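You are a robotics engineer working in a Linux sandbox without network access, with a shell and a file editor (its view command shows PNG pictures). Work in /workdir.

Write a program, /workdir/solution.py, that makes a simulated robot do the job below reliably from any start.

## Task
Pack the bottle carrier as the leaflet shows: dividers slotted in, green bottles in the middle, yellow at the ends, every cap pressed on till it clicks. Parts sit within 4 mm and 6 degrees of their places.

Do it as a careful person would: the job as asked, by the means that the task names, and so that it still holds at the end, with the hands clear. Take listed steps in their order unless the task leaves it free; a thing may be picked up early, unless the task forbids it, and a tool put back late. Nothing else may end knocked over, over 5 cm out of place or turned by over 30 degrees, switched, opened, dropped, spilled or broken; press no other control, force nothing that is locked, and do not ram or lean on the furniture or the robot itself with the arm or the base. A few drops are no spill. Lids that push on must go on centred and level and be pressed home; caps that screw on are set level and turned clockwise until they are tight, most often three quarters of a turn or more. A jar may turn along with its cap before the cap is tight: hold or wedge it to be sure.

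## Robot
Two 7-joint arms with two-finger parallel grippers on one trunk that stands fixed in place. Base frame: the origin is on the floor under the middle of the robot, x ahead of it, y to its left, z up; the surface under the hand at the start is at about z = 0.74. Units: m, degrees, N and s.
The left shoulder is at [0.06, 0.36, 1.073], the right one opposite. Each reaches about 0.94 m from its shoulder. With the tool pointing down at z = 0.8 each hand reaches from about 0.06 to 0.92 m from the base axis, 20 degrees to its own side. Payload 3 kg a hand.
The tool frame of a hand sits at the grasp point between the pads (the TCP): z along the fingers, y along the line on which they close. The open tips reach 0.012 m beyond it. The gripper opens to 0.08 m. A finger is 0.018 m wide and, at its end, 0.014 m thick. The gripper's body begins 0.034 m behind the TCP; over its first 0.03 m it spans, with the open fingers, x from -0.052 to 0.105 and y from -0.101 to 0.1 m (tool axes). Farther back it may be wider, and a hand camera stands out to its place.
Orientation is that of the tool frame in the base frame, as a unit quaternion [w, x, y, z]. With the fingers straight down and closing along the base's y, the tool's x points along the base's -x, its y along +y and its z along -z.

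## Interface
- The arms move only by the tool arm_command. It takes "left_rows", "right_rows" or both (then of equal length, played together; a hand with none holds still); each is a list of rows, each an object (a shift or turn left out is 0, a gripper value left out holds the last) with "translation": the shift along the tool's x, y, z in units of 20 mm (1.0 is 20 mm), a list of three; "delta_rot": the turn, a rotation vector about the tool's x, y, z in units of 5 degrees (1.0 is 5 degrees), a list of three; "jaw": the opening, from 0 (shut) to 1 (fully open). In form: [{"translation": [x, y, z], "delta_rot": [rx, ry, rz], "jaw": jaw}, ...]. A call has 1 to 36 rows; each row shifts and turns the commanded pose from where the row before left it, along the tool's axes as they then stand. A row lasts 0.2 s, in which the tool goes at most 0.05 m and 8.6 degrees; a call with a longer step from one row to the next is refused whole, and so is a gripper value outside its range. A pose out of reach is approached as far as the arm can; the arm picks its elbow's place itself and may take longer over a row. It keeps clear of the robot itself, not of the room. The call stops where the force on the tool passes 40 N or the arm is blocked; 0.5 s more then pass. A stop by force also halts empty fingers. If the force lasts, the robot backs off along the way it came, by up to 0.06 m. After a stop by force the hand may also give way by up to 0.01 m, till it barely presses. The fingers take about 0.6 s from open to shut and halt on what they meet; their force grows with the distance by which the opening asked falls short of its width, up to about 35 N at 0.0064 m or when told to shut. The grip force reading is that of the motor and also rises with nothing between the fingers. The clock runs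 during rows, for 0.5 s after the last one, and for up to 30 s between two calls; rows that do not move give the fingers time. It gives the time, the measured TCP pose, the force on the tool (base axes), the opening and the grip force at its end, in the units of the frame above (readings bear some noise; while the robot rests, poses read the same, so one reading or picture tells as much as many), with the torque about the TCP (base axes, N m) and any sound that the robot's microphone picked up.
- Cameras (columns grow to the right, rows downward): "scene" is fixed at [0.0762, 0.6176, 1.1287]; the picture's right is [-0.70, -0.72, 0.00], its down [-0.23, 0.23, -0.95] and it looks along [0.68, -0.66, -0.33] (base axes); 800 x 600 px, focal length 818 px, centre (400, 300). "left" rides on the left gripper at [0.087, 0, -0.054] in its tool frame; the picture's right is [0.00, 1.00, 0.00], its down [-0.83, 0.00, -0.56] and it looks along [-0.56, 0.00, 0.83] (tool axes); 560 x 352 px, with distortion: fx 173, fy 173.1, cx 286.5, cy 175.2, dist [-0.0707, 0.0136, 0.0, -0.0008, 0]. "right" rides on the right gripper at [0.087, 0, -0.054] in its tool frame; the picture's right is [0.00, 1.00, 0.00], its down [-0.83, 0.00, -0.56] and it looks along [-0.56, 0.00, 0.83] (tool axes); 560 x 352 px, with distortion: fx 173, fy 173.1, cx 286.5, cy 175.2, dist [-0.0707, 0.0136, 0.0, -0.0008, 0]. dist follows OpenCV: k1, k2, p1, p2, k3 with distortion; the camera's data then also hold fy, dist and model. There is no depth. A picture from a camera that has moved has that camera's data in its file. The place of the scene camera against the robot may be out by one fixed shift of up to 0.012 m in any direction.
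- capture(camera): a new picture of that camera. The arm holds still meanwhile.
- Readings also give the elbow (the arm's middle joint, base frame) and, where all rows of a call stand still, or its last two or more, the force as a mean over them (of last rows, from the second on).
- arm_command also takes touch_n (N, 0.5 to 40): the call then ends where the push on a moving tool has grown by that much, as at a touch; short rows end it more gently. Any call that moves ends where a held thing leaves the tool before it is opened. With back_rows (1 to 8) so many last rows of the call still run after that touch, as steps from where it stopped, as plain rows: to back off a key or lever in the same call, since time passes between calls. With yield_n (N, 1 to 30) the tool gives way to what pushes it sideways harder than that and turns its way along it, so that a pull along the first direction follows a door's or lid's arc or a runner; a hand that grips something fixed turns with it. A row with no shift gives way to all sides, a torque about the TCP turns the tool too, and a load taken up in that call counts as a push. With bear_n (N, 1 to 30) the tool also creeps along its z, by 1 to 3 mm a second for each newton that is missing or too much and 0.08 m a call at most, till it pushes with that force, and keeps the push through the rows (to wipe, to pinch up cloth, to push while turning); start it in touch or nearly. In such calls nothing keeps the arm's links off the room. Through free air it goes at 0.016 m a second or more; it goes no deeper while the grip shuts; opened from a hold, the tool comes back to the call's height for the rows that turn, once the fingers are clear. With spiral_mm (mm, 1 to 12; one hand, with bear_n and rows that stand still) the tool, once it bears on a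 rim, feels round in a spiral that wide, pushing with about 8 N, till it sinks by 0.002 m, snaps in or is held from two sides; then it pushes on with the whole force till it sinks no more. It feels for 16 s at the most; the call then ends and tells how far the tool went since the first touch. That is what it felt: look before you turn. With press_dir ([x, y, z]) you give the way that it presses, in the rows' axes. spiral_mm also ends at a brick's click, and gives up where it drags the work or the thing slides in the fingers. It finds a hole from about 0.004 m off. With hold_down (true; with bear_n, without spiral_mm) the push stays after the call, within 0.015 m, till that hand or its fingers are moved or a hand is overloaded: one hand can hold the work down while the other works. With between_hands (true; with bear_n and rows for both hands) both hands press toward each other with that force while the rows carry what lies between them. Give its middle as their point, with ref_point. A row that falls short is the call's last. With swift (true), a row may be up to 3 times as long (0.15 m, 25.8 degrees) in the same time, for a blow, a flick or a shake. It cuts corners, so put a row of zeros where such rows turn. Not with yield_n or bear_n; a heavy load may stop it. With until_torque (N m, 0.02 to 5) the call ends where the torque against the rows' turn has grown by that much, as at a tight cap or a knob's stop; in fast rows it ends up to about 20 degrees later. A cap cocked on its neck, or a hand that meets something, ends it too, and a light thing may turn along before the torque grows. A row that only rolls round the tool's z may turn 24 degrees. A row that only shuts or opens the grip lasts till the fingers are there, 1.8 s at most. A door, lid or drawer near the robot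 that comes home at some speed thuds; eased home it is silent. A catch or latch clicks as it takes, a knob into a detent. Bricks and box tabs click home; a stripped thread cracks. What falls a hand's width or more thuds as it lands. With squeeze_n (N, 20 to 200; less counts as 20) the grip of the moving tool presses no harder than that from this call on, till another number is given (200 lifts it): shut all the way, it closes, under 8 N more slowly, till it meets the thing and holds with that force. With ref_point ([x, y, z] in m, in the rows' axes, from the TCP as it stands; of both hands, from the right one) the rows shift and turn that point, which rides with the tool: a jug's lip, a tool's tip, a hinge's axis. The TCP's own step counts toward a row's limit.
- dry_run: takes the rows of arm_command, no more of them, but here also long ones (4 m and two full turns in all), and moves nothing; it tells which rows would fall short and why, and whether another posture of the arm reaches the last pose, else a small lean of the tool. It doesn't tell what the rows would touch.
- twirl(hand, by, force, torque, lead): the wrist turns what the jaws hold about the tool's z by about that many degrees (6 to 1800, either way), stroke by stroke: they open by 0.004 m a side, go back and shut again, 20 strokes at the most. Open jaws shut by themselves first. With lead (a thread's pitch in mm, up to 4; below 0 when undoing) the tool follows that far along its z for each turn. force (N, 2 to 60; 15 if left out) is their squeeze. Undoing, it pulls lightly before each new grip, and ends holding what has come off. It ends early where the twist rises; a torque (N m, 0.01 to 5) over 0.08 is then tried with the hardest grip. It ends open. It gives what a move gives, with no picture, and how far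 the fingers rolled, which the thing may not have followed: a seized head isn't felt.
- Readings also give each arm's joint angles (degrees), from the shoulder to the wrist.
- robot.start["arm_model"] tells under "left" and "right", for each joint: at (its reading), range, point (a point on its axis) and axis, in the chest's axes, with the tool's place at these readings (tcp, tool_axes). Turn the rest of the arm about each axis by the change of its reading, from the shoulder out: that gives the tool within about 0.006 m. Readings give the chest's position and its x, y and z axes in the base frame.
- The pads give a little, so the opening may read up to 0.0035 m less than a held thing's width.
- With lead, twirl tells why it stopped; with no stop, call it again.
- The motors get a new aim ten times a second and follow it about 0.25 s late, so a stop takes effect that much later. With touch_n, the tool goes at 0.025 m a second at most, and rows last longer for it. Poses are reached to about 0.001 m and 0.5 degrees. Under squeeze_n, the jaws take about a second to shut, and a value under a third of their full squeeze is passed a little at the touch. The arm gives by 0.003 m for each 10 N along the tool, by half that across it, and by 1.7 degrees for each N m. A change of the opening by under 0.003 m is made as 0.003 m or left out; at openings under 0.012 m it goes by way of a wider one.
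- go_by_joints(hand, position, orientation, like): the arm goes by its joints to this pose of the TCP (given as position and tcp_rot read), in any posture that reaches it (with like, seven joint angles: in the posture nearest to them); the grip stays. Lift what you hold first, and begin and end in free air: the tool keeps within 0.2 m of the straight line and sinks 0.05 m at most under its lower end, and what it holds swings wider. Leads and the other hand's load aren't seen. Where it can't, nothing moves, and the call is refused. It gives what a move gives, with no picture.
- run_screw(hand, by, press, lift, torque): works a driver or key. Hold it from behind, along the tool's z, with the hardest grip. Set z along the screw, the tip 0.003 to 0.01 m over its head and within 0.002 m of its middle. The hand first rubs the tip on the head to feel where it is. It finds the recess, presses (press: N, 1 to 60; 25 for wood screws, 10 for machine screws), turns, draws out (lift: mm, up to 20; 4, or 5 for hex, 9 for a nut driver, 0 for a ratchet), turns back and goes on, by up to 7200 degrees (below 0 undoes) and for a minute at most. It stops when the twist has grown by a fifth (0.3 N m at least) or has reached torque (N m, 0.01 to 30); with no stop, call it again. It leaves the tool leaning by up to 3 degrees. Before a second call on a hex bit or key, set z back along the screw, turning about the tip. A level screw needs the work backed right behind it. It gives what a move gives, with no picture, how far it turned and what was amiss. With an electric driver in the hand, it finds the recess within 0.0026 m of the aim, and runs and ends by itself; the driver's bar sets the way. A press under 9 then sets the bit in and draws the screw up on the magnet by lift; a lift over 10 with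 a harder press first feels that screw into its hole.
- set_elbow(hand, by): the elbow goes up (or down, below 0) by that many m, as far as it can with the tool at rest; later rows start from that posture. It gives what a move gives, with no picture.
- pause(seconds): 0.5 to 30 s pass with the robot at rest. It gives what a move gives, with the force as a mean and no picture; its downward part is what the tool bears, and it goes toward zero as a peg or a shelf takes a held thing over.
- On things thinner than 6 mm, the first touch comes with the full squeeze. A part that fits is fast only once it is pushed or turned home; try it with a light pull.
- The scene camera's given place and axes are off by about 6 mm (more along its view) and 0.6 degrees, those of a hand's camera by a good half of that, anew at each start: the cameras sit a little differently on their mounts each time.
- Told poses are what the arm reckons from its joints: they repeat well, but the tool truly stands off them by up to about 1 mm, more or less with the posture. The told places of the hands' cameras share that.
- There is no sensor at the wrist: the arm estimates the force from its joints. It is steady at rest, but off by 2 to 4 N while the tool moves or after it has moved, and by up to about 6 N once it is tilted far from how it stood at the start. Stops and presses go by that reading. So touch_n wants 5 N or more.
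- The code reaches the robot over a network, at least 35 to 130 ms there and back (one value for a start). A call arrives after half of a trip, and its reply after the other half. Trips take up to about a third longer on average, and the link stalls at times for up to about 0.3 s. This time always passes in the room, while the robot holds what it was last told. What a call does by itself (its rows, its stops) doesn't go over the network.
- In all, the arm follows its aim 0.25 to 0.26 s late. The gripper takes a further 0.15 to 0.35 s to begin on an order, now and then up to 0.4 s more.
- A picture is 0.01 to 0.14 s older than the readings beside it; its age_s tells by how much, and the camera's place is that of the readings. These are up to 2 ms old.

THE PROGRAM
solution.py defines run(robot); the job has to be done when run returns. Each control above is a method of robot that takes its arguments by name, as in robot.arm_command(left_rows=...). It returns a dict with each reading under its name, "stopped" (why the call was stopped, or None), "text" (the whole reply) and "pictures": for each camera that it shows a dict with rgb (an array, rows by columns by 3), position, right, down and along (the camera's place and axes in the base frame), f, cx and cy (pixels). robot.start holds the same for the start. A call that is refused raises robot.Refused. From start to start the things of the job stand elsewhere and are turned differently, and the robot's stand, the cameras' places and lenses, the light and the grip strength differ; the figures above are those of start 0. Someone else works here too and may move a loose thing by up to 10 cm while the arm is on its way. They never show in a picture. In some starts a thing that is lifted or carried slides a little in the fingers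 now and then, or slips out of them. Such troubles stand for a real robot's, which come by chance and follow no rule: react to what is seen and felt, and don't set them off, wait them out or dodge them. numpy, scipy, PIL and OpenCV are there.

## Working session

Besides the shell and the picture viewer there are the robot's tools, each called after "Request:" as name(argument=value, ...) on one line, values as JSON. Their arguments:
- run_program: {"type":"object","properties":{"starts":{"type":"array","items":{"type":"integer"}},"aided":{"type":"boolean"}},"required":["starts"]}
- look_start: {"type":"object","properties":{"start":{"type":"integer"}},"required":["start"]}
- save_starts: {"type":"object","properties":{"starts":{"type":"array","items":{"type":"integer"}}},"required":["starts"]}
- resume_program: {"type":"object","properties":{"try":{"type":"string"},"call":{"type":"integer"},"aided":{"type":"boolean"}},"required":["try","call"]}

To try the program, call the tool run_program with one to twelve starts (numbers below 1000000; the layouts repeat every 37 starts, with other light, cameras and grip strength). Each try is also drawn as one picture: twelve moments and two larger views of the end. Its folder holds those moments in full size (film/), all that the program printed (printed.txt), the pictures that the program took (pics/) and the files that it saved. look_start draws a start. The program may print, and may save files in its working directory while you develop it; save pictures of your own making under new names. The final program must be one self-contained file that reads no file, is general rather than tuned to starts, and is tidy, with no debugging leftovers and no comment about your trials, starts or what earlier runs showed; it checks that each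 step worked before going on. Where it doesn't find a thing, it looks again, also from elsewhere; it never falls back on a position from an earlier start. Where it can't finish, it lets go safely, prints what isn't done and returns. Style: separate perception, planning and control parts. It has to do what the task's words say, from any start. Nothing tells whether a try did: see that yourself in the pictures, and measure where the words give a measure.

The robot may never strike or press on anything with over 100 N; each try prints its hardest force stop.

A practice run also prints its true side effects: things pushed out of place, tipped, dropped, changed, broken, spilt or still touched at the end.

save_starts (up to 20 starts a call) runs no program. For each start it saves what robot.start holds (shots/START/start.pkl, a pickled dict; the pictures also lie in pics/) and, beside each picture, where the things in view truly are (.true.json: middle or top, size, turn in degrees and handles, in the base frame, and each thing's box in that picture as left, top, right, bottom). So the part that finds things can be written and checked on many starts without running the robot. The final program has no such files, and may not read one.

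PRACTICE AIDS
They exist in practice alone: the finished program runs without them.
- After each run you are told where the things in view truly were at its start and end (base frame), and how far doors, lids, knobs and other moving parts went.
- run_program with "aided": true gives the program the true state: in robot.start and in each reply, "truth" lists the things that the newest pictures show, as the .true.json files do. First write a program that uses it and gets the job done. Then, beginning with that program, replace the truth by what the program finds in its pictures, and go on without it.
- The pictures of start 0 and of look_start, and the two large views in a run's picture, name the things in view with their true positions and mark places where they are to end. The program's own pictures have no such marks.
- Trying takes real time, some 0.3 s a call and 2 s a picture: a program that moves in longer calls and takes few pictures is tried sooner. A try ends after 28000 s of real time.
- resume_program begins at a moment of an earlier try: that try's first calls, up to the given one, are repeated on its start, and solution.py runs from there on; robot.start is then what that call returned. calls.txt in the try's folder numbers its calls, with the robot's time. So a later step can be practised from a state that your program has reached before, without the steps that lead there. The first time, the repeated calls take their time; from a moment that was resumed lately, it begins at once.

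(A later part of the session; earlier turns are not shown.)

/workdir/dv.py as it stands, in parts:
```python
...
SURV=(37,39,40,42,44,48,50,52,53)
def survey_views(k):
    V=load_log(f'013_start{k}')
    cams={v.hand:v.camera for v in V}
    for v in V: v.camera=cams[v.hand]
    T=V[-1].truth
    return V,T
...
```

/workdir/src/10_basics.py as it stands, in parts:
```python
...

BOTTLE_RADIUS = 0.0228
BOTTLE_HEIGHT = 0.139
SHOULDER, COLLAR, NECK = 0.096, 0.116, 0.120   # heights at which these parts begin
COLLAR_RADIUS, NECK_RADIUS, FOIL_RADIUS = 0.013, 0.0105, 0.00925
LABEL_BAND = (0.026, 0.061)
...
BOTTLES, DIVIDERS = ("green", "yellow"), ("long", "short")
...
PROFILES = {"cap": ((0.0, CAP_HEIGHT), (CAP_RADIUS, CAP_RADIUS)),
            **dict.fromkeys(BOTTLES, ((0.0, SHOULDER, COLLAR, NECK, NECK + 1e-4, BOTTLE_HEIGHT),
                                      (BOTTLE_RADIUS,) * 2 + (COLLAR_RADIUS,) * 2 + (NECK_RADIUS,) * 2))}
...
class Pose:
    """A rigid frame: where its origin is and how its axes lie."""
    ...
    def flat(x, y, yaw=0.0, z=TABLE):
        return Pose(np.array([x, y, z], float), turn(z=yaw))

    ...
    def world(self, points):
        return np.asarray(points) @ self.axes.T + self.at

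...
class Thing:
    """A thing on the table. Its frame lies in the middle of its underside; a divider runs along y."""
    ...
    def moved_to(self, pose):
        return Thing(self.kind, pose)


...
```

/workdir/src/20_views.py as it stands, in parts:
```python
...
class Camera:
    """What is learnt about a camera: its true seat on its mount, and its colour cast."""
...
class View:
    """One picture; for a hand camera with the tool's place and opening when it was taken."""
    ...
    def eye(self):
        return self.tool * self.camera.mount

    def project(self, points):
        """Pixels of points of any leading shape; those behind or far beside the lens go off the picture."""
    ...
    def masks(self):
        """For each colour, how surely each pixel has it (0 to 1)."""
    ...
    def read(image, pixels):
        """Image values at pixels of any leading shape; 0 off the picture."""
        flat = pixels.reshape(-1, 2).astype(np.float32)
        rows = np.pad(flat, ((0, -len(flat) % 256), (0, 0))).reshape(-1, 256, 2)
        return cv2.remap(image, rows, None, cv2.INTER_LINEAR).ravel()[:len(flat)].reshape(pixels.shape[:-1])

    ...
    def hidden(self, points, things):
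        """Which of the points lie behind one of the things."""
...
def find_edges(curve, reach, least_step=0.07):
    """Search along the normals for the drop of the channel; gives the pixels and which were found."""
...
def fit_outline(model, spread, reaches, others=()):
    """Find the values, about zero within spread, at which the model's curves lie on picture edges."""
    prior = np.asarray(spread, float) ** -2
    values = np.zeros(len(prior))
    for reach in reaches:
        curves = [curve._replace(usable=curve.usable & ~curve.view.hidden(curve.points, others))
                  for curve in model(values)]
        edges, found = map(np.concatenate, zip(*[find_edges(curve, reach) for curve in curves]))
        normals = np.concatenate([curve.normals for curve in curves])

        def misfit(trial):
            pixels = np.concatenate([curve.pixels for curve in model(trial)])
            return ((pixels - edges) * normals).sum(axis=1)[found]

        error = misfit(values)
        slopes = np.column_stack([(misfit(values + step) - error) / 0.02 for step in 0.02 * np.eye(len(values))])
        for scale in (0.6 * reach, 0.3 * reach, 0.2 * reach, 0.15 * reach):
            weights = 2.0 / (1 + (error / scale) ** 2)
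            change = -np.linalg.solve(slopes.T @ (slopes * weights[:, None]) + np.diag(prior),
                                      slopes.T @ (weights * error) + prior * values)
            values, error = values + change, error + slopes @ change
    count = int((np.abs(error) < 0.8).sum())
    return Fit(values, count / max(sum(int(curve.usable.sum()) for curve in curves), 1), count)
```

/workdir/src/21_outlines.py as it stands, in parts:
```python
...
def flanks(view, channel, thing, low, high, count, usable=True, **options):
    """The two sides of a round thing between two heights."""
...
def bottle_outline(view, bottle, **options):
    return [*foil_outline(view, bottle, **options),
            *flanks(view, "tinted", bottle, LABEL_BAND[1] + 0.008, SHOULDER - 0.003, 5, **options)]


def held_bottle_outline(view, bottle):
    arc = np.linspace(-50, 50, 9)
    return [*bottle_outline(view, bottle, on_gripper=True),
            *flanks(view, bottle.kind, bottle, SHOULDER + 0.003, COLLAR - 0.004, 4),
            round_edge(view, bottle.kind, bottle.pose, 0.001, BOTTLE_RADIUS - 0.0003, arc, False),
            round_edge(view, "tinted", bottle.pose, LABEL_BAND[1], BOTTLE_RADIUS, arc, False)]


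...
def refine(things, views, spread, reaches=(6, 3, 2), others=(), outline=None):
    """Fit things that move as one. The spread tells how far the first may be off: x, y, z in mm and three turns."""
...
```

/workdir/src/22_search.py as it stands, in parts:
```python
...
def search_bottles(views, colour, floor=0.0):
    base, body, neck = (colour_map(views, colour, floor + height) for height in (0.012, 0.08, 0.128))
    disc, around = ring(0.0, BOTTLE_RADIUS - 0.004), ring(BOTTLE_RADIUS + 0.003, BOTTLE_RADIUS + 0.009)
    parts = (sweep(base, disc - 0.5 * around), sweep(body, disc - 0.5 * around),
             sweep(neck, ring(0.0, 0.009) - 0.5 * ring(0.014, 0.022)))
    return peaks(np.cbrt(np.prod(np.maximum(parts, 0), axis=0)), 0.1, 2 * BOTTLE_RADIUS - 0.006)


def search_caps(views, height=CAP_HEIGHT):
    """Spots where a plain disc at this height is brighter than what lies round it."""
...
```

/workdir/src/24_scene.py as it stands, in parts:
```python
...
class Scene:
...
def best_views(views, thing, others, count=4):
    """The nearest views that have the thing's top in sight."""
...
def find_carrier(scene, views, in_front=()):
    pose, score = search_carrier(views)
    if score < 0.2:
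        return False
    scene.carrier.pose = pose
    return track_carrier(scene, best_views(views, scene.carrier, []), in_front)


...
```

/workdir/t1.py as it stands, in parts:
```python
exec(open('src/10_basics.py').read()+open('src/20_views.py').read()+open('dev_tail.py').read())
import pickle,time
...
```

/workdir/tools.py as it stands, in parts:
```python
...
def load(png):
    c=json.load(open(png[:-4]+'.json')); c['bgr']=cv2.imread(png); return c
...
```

```bash
cd /workdir && cat > t9.py <<'EOF'
exec(open('dv.py').read())
from collections import defaultdict
import json
R=defaultdict(list)
for k in range(20):
    S=pickle.load(open(f'/workdir/shots/{k}/start.pkl','rb')); p=S['pictures']['scene']
    v=View(Camera(p,False),p)
    T=json.load(open(f'/workdir/shots/{k}/pics/000_scene.true.json'))['things']
    B=[Thing('green',Pose.flat(*x['centre'][:2])) for x in T if 'bottle' in x['name'] and 'cap' not in x['name']]
    for t in B:
        q=v.project(t.pose.world([0,0,0.08]))
        if not (0<q[0]<799 and 0<q[1]<599): continue
        t.kind=max(BOTTLES,key=lambda c:v.read(v.masks[c],v.project(t.pose.world([[0,0,0.08],[0,0,0.1],[0,0,0.07]]))).sum())
        d=np.linalg.norm(v.eye.at-t.middle)
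        pose,f=refine([t],[v],(10,10,10,0,0,0),(14,8,4,2),[b for b in B if b is not t])
        if f.support<0.5: continue
        t2=t.moved_to(pose)
        for h in np.arange(0.004,0.139,0.004):
            cs=flanks(v,'tinted',t2,h-0.0005,h+0.0005,2)
            if v.hidden(np.concatenate([c.points for c in cs]),[b for b in B if b is not t]).any(): continue
            rs=[]
            for c in cs:
                e,f=find_edges(c,4); rs.append(((e-c.pixels)*c.normals).sum(1)[0] if f[0] else np.nan)
            R[round(h,3)].append(np.interp(h,*PROFILES['green'])*1e3+np.mean(rs)*d/p['f']*1e3)
for key in sorted(R):
    a=np.array(R[key]); a=a[~np.isnan(a)]
    if len(a): print(key,len(a),'radius %.2f'%np.median(a),np.percentile(a,[25,75]),'model %.1f'%(np.interp(key,*PROFILES['green'])*1e3))
EOF
python3 t9.py
```

```text
0.004 55 radius 21.93 [21.61 22.25] model 22.8
0.008 57 radius 22.07 [21.71 22.34] model 22.8
0.012 61 radius 21.99 [21.63 22.24] model 22.8
0.016 61 radius 22.02 [21.63 22.29] model 22.8
0.02 65 radius 22.04 [21.68 22.25] model 22.8
0.024 61 radius 22.43 [21.92 22.84] model 22.8
0.028 42 radius 22.36 [20.64 23.23] model 22.8
0.032 45 radius 21.59 [20.45 22.43] model 22.8
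0.036 43 radius 22.70 [21.45 23.29] model 22.8
0.04 31 radius 23.42 [21.88 23.92] model 22.8
0.044 57 radius 21.21 [19.62 22.29] model 22.8
0.048 73 radius 21.60 [20.84 22.56] model 22.8
0.052 59 radius 23.24 [22.04 23.71] model 22.8
0.056 52 radius 22.72 [21.5  24.14] model 22.8
0.06 82 radius 21.15 [20.05 21.92] model 22.8
0.064 90 radius 21.82 [21.38 22.28] model 22.8
0.068 90 radius 22.05 [21.64 22.4 ] model 22.8
0.072 93 radius 22.08 [21.85 22.43] model 22.8
0.076 93 radius 22.18 [21.96 22.51] model 22.8
0.08 96 radius 22.15 [21.84 22.46] model 22.8
0.084 98 radius 22.13 [21.84 22.57] model 22.8
0.088 98 radius 22.02 [21.78 22.45] model 22.8
0.092 100 radius 22.16 [21.71 22.44] model 22.8
0.096 102 radius 22.18 [21.52 22.49] model 22.8
0.1 101 radius 20.84 [20.2  21.21] model 20.8
0.104 104 radius 18.87 [18.46 19.21] model 18.9
0.108 102 radius 16.95 [16.48 17.22] model 16.9
0.112 105 radius 14.88 [14.45 15.21] model 15.0
0.116 111 radius 13.07 [12.67 13.4 ] model 13.0
0.12 53 radius 14.53 [12.54 16.04] model 13.0
0.124 115 radius 10.23 [ 9.81 11.4 ] model 10.5
0.128 112 radius 9.86 [ 9.41 10.13] model 10.5
0.132 109 radius 9.79 [ 9.23 10.1 ] model 10.5
0.136 110 radius 10.09 [ 9.65 10.92] model 10.5
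```

```bash
cd /workdir && python3 - <<'EOF'
import re
def sub(f,a,b):
    s=open(f).read(); assert s.count(a)==1,(f,a,s.count(a)); open(f,'w').write(s.replace(a,b))
sub('src/10_basics.py','BOTTLE_RADIUS = 0.0228','BOTTLE_RADIUS = 0.022')
sub('src/10_basics.py','= 0.096, 0.116, 0.120 ','= 0.097, 0.116, 0.120 ')
sub('src/20_views.py','np.abs(error) < 0.8','np.abs(error) < 0.4 * reaches[-1]')
sub('src/21_outlines.py','''            *flanks(view, "tinted", bottle, LABEL_BAND[1] + 0.008, SHOULDER - 0.003, 5, **options)]''','''            *flanks(view, bottle.kind, bottle, LABEL_BAND[1] + 0.008, SHOULDER - 0.003, 5, **options),
            *flanks(view, bottle.kind, bottle, SHOULDER + 0.003, COLLAR - 0.004, 4, **options)]''')
sub('src/21_outlines.py','''            *flanks(view, bottle.kind, bottle, SHOULDER + 0.003, COLLAR - 0.004, 4),
''','')
sub('src/21_outlines.py','BOTTLE_RADIUS - 0.0003, arc','BOTTLE_RADIUS, arc')
sub('src/21_outlines.py','LABEL_BAND[1], BOTTLE_RADIUS, arc','LABEL_BAND[1], BOTTLE_RADIUS + 0.0004, arc')
EOF
cat > t8.py <<'EOF'
exec(open('dv.py').read())
for k in SURV:
    V,T=survey_views(k); sc=Scene(); find_carrier(sc,V); line=''
    for kind in BOTTLES:
        for p,s in search_bottles(V,kind)[:6]:
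            t=Thing(kind,p); W=best_views(V,t,[sc.carrier]); t.pose,f=refine([t],W,ON_TABLE,(10,6,4,3),[sc.carrier])
            e=min(np.linalg.norm(np.array(x['centre'][:2])-t.pose.xy) for x in T[4:12])*1e3
            line+=f' {kind[0]}{s:.2f}/{f.support:.2f}/{e:.0f}'
    print(k,line)
    line=''
    for p,s in search_caps(V)[:12]:
            t=Thing('cap',p); W=best_views(V,t,[sc.carrier]); t.pose,f=refine([t],W,ON_TABLE,(6,4,3),[sc.carrier])
            e=min(np.linalg.norm(np.array(x['centre'][:2])-t.pose.xy) for x in T[12:])*1e3
            line+=f' c{s:.2f}/{f.support:.2f}/{e:.0f}'
    print('  ',line)
EOF
python3 t8.py
```

```text
37  g0.62/0.76/0 g0.61/0.69/0 g0.52/0.70/1 g0.52/0.81/1 g0.10/0.08/41 y0.61/0.82/1 y0.60/0.76/0 y0.59/0.73/1 y0.47/0.95/0 y0.17/0.12/43 y0.15/0.11/70
    c0.95/1.00/1 c0.93/1.00/316 c0.93/1.00/170 c0.92/0.94/1 c0.92/0.98/0 c0.91/1.00/1 c0.91/0.99/212 c0.89/0.99/277 c0.80/0.11/414 c0.79/0.19/284 c0.77/0.18/372 c0.75/0.31/367
39  g0.61/0.86/1 g0.54/0.78/0 g0.49/0.84/0 g0.45/0.93/0 y0.63/0.95/0 y0.62/0.83/1 y0.57/0.83/1 y0.46/0.95/1 y0.10/0.09/33
    c0.95/1.00/1 c0.94/0.99/0 c0.92/1.00/143 c0.92/0.97/1 c0.91/0.96/1 c0.91/1.00/232 c0.90/1.00/349 c0.80/1.00/307 c0.77/0.00/247 c0.76/0.00/241 c0.67/0.00/255 c0.66/0.15/207
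40  g0.61/0.72/1 g0.54/0.83/1 g0.53/0.73/0 g0.45/0.90/1 y0.65/0.86/1 y0.55/0.75/1 y0.51/0.77/1 y0.48/0.86/0 y0.19/0.91/1
    c0.95/1.00/1 c0.95/0.88/1 c0.94/0.94/472 c0.91/0.95/1 c0.91/1.00/424 c0.91/0.96/303 c0.86/0.96/469 c0.81/0.91/1 c0.75/0.00/315 c0.73/0.00/294 c0.68/0.25/343 c0.66/0.06/428
42  g0.61/0.86/1 g0.60/0.83/2 g0.50/0.84/1 g0.31/0.83/1 g0.28/0.14/16 y0.64/0.77/2 y0.60/0.87/1 y0.59/0.89/1 y0.36/0.91/1 y0.22/0.08/32 y0.12/0.26/139
    c0.92/1.00/1 c0.92/1.00/1 c0.91/1.00/1 c0.89/1.00/244 c0.89/1.00/290 c0.89/1.00/196 c0.89/1.00/1 c0.81/1.00/403 c0.79/0.00/230 c0.74/0.00/230 c0.74/0.00/226 c0.67/0.00/363
44  g0.57/0.71/1 g0.50/0.70/1 g0.48/0.80/2 g0.29/0.70/1 g0.13/0.04/47 g0.11/0.14/68 y0.64/0.71/3 y0.61/0.74/1 y0.55/0.81/1 y0.44/0.87/1 y0.17/0.17/37 y0.12/0.21/83
    c0.94/0.88/246 c0.92/0.89/1 c0.91/0.90/2 c0.91/0.86/244 c0.88/0.82/3 c0.87/0.89/337 c0.87/0.50/439 c0.70/0.00/248 c0.67/1.00/1 c0.66/0.00/133 c0.61/0.15/772 c0.60/0.00/467
48  g0.63/0.81/2 g0.56/0.83/1 g0.51/0.80/0 g0.47/0.84/1 g0.15/0.12/43 y0.66/0.81/1 y0.66/0.81/1 y0.57/0.80/1 y0.53/0.76/1
    c0.95/0.99/264 c0.94/1.00/0 c0.92/1.00/0 c0.92/1.00/98 c0.92/1.00/0 c0.91/0.97/285 c0.89/1.00/418 c0.86/1.00/2 c0.79/0.00/175 c0.76/0.40/351 c0.72/0.00/164 c0.68/0.00/431
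50  g0.56/0.83/1 g0.53/0.84/2 g0.48/0.90/1 g0.45/0.87/1 y0.61/0.82/2 y0.56/0.66/0 y0.52/0.83/1 y0.37/0.74/1 y0.13/0.09/65
    c0.92/0.88/1 c0.91/0.94/330 c0.91/0.96/1 c0.90/1.00/255 c0.87/0.83/329 c0.86/0.82/2 c0.86/1.00/409 c0.80/0.69/0 c0.74/0.06/270 c0.70/0.44/367 c0.67/0.00/457 c0.67/0.00/483
52  g0.60/0.74/1 g0.55/0.90/1 g0.45/0.90/1 g0.37/0.74/0 y0.58/0.89/0 y0.54/0.79/1 y0.52/0.85/0 y0.44/0.77/1
    c0.95/1.00/0 c0.92/0.99/0 c0.90/1.00/320 c0.90/0.95/1 c0.89/0.94/227 c0.86/0.89/1 c0.80/1.00/341 c0.79/0.00/227 c0.77/0.87/513 c0.74/0.00/204 c0.71/0.00/241 c0.67/0.00/215
53  g0.63/0.86/2 g0.60/0.83/0 g0.56/0.81/1 g0.52/0.87/1 g0.10/0.34/138 y0.70/0.79/0 y0.66/0.82/1 y0.50/0.79/1 y0.43/0.89/1 y0.15/0.06/15 y0.11/0.08/74
    c0.95/1.00/1 c0.94/1.00/2 c0.93/0.93/1 c0.92/1.00/211 c0.91/1.00/315 c0.91/1.00/410 c0.89/1.00/0 c0.86/1.00/404 c0.80/0.00/249 c0.80/0.00/268 c0.78/0.16/298 c0.68/0.03/228
```

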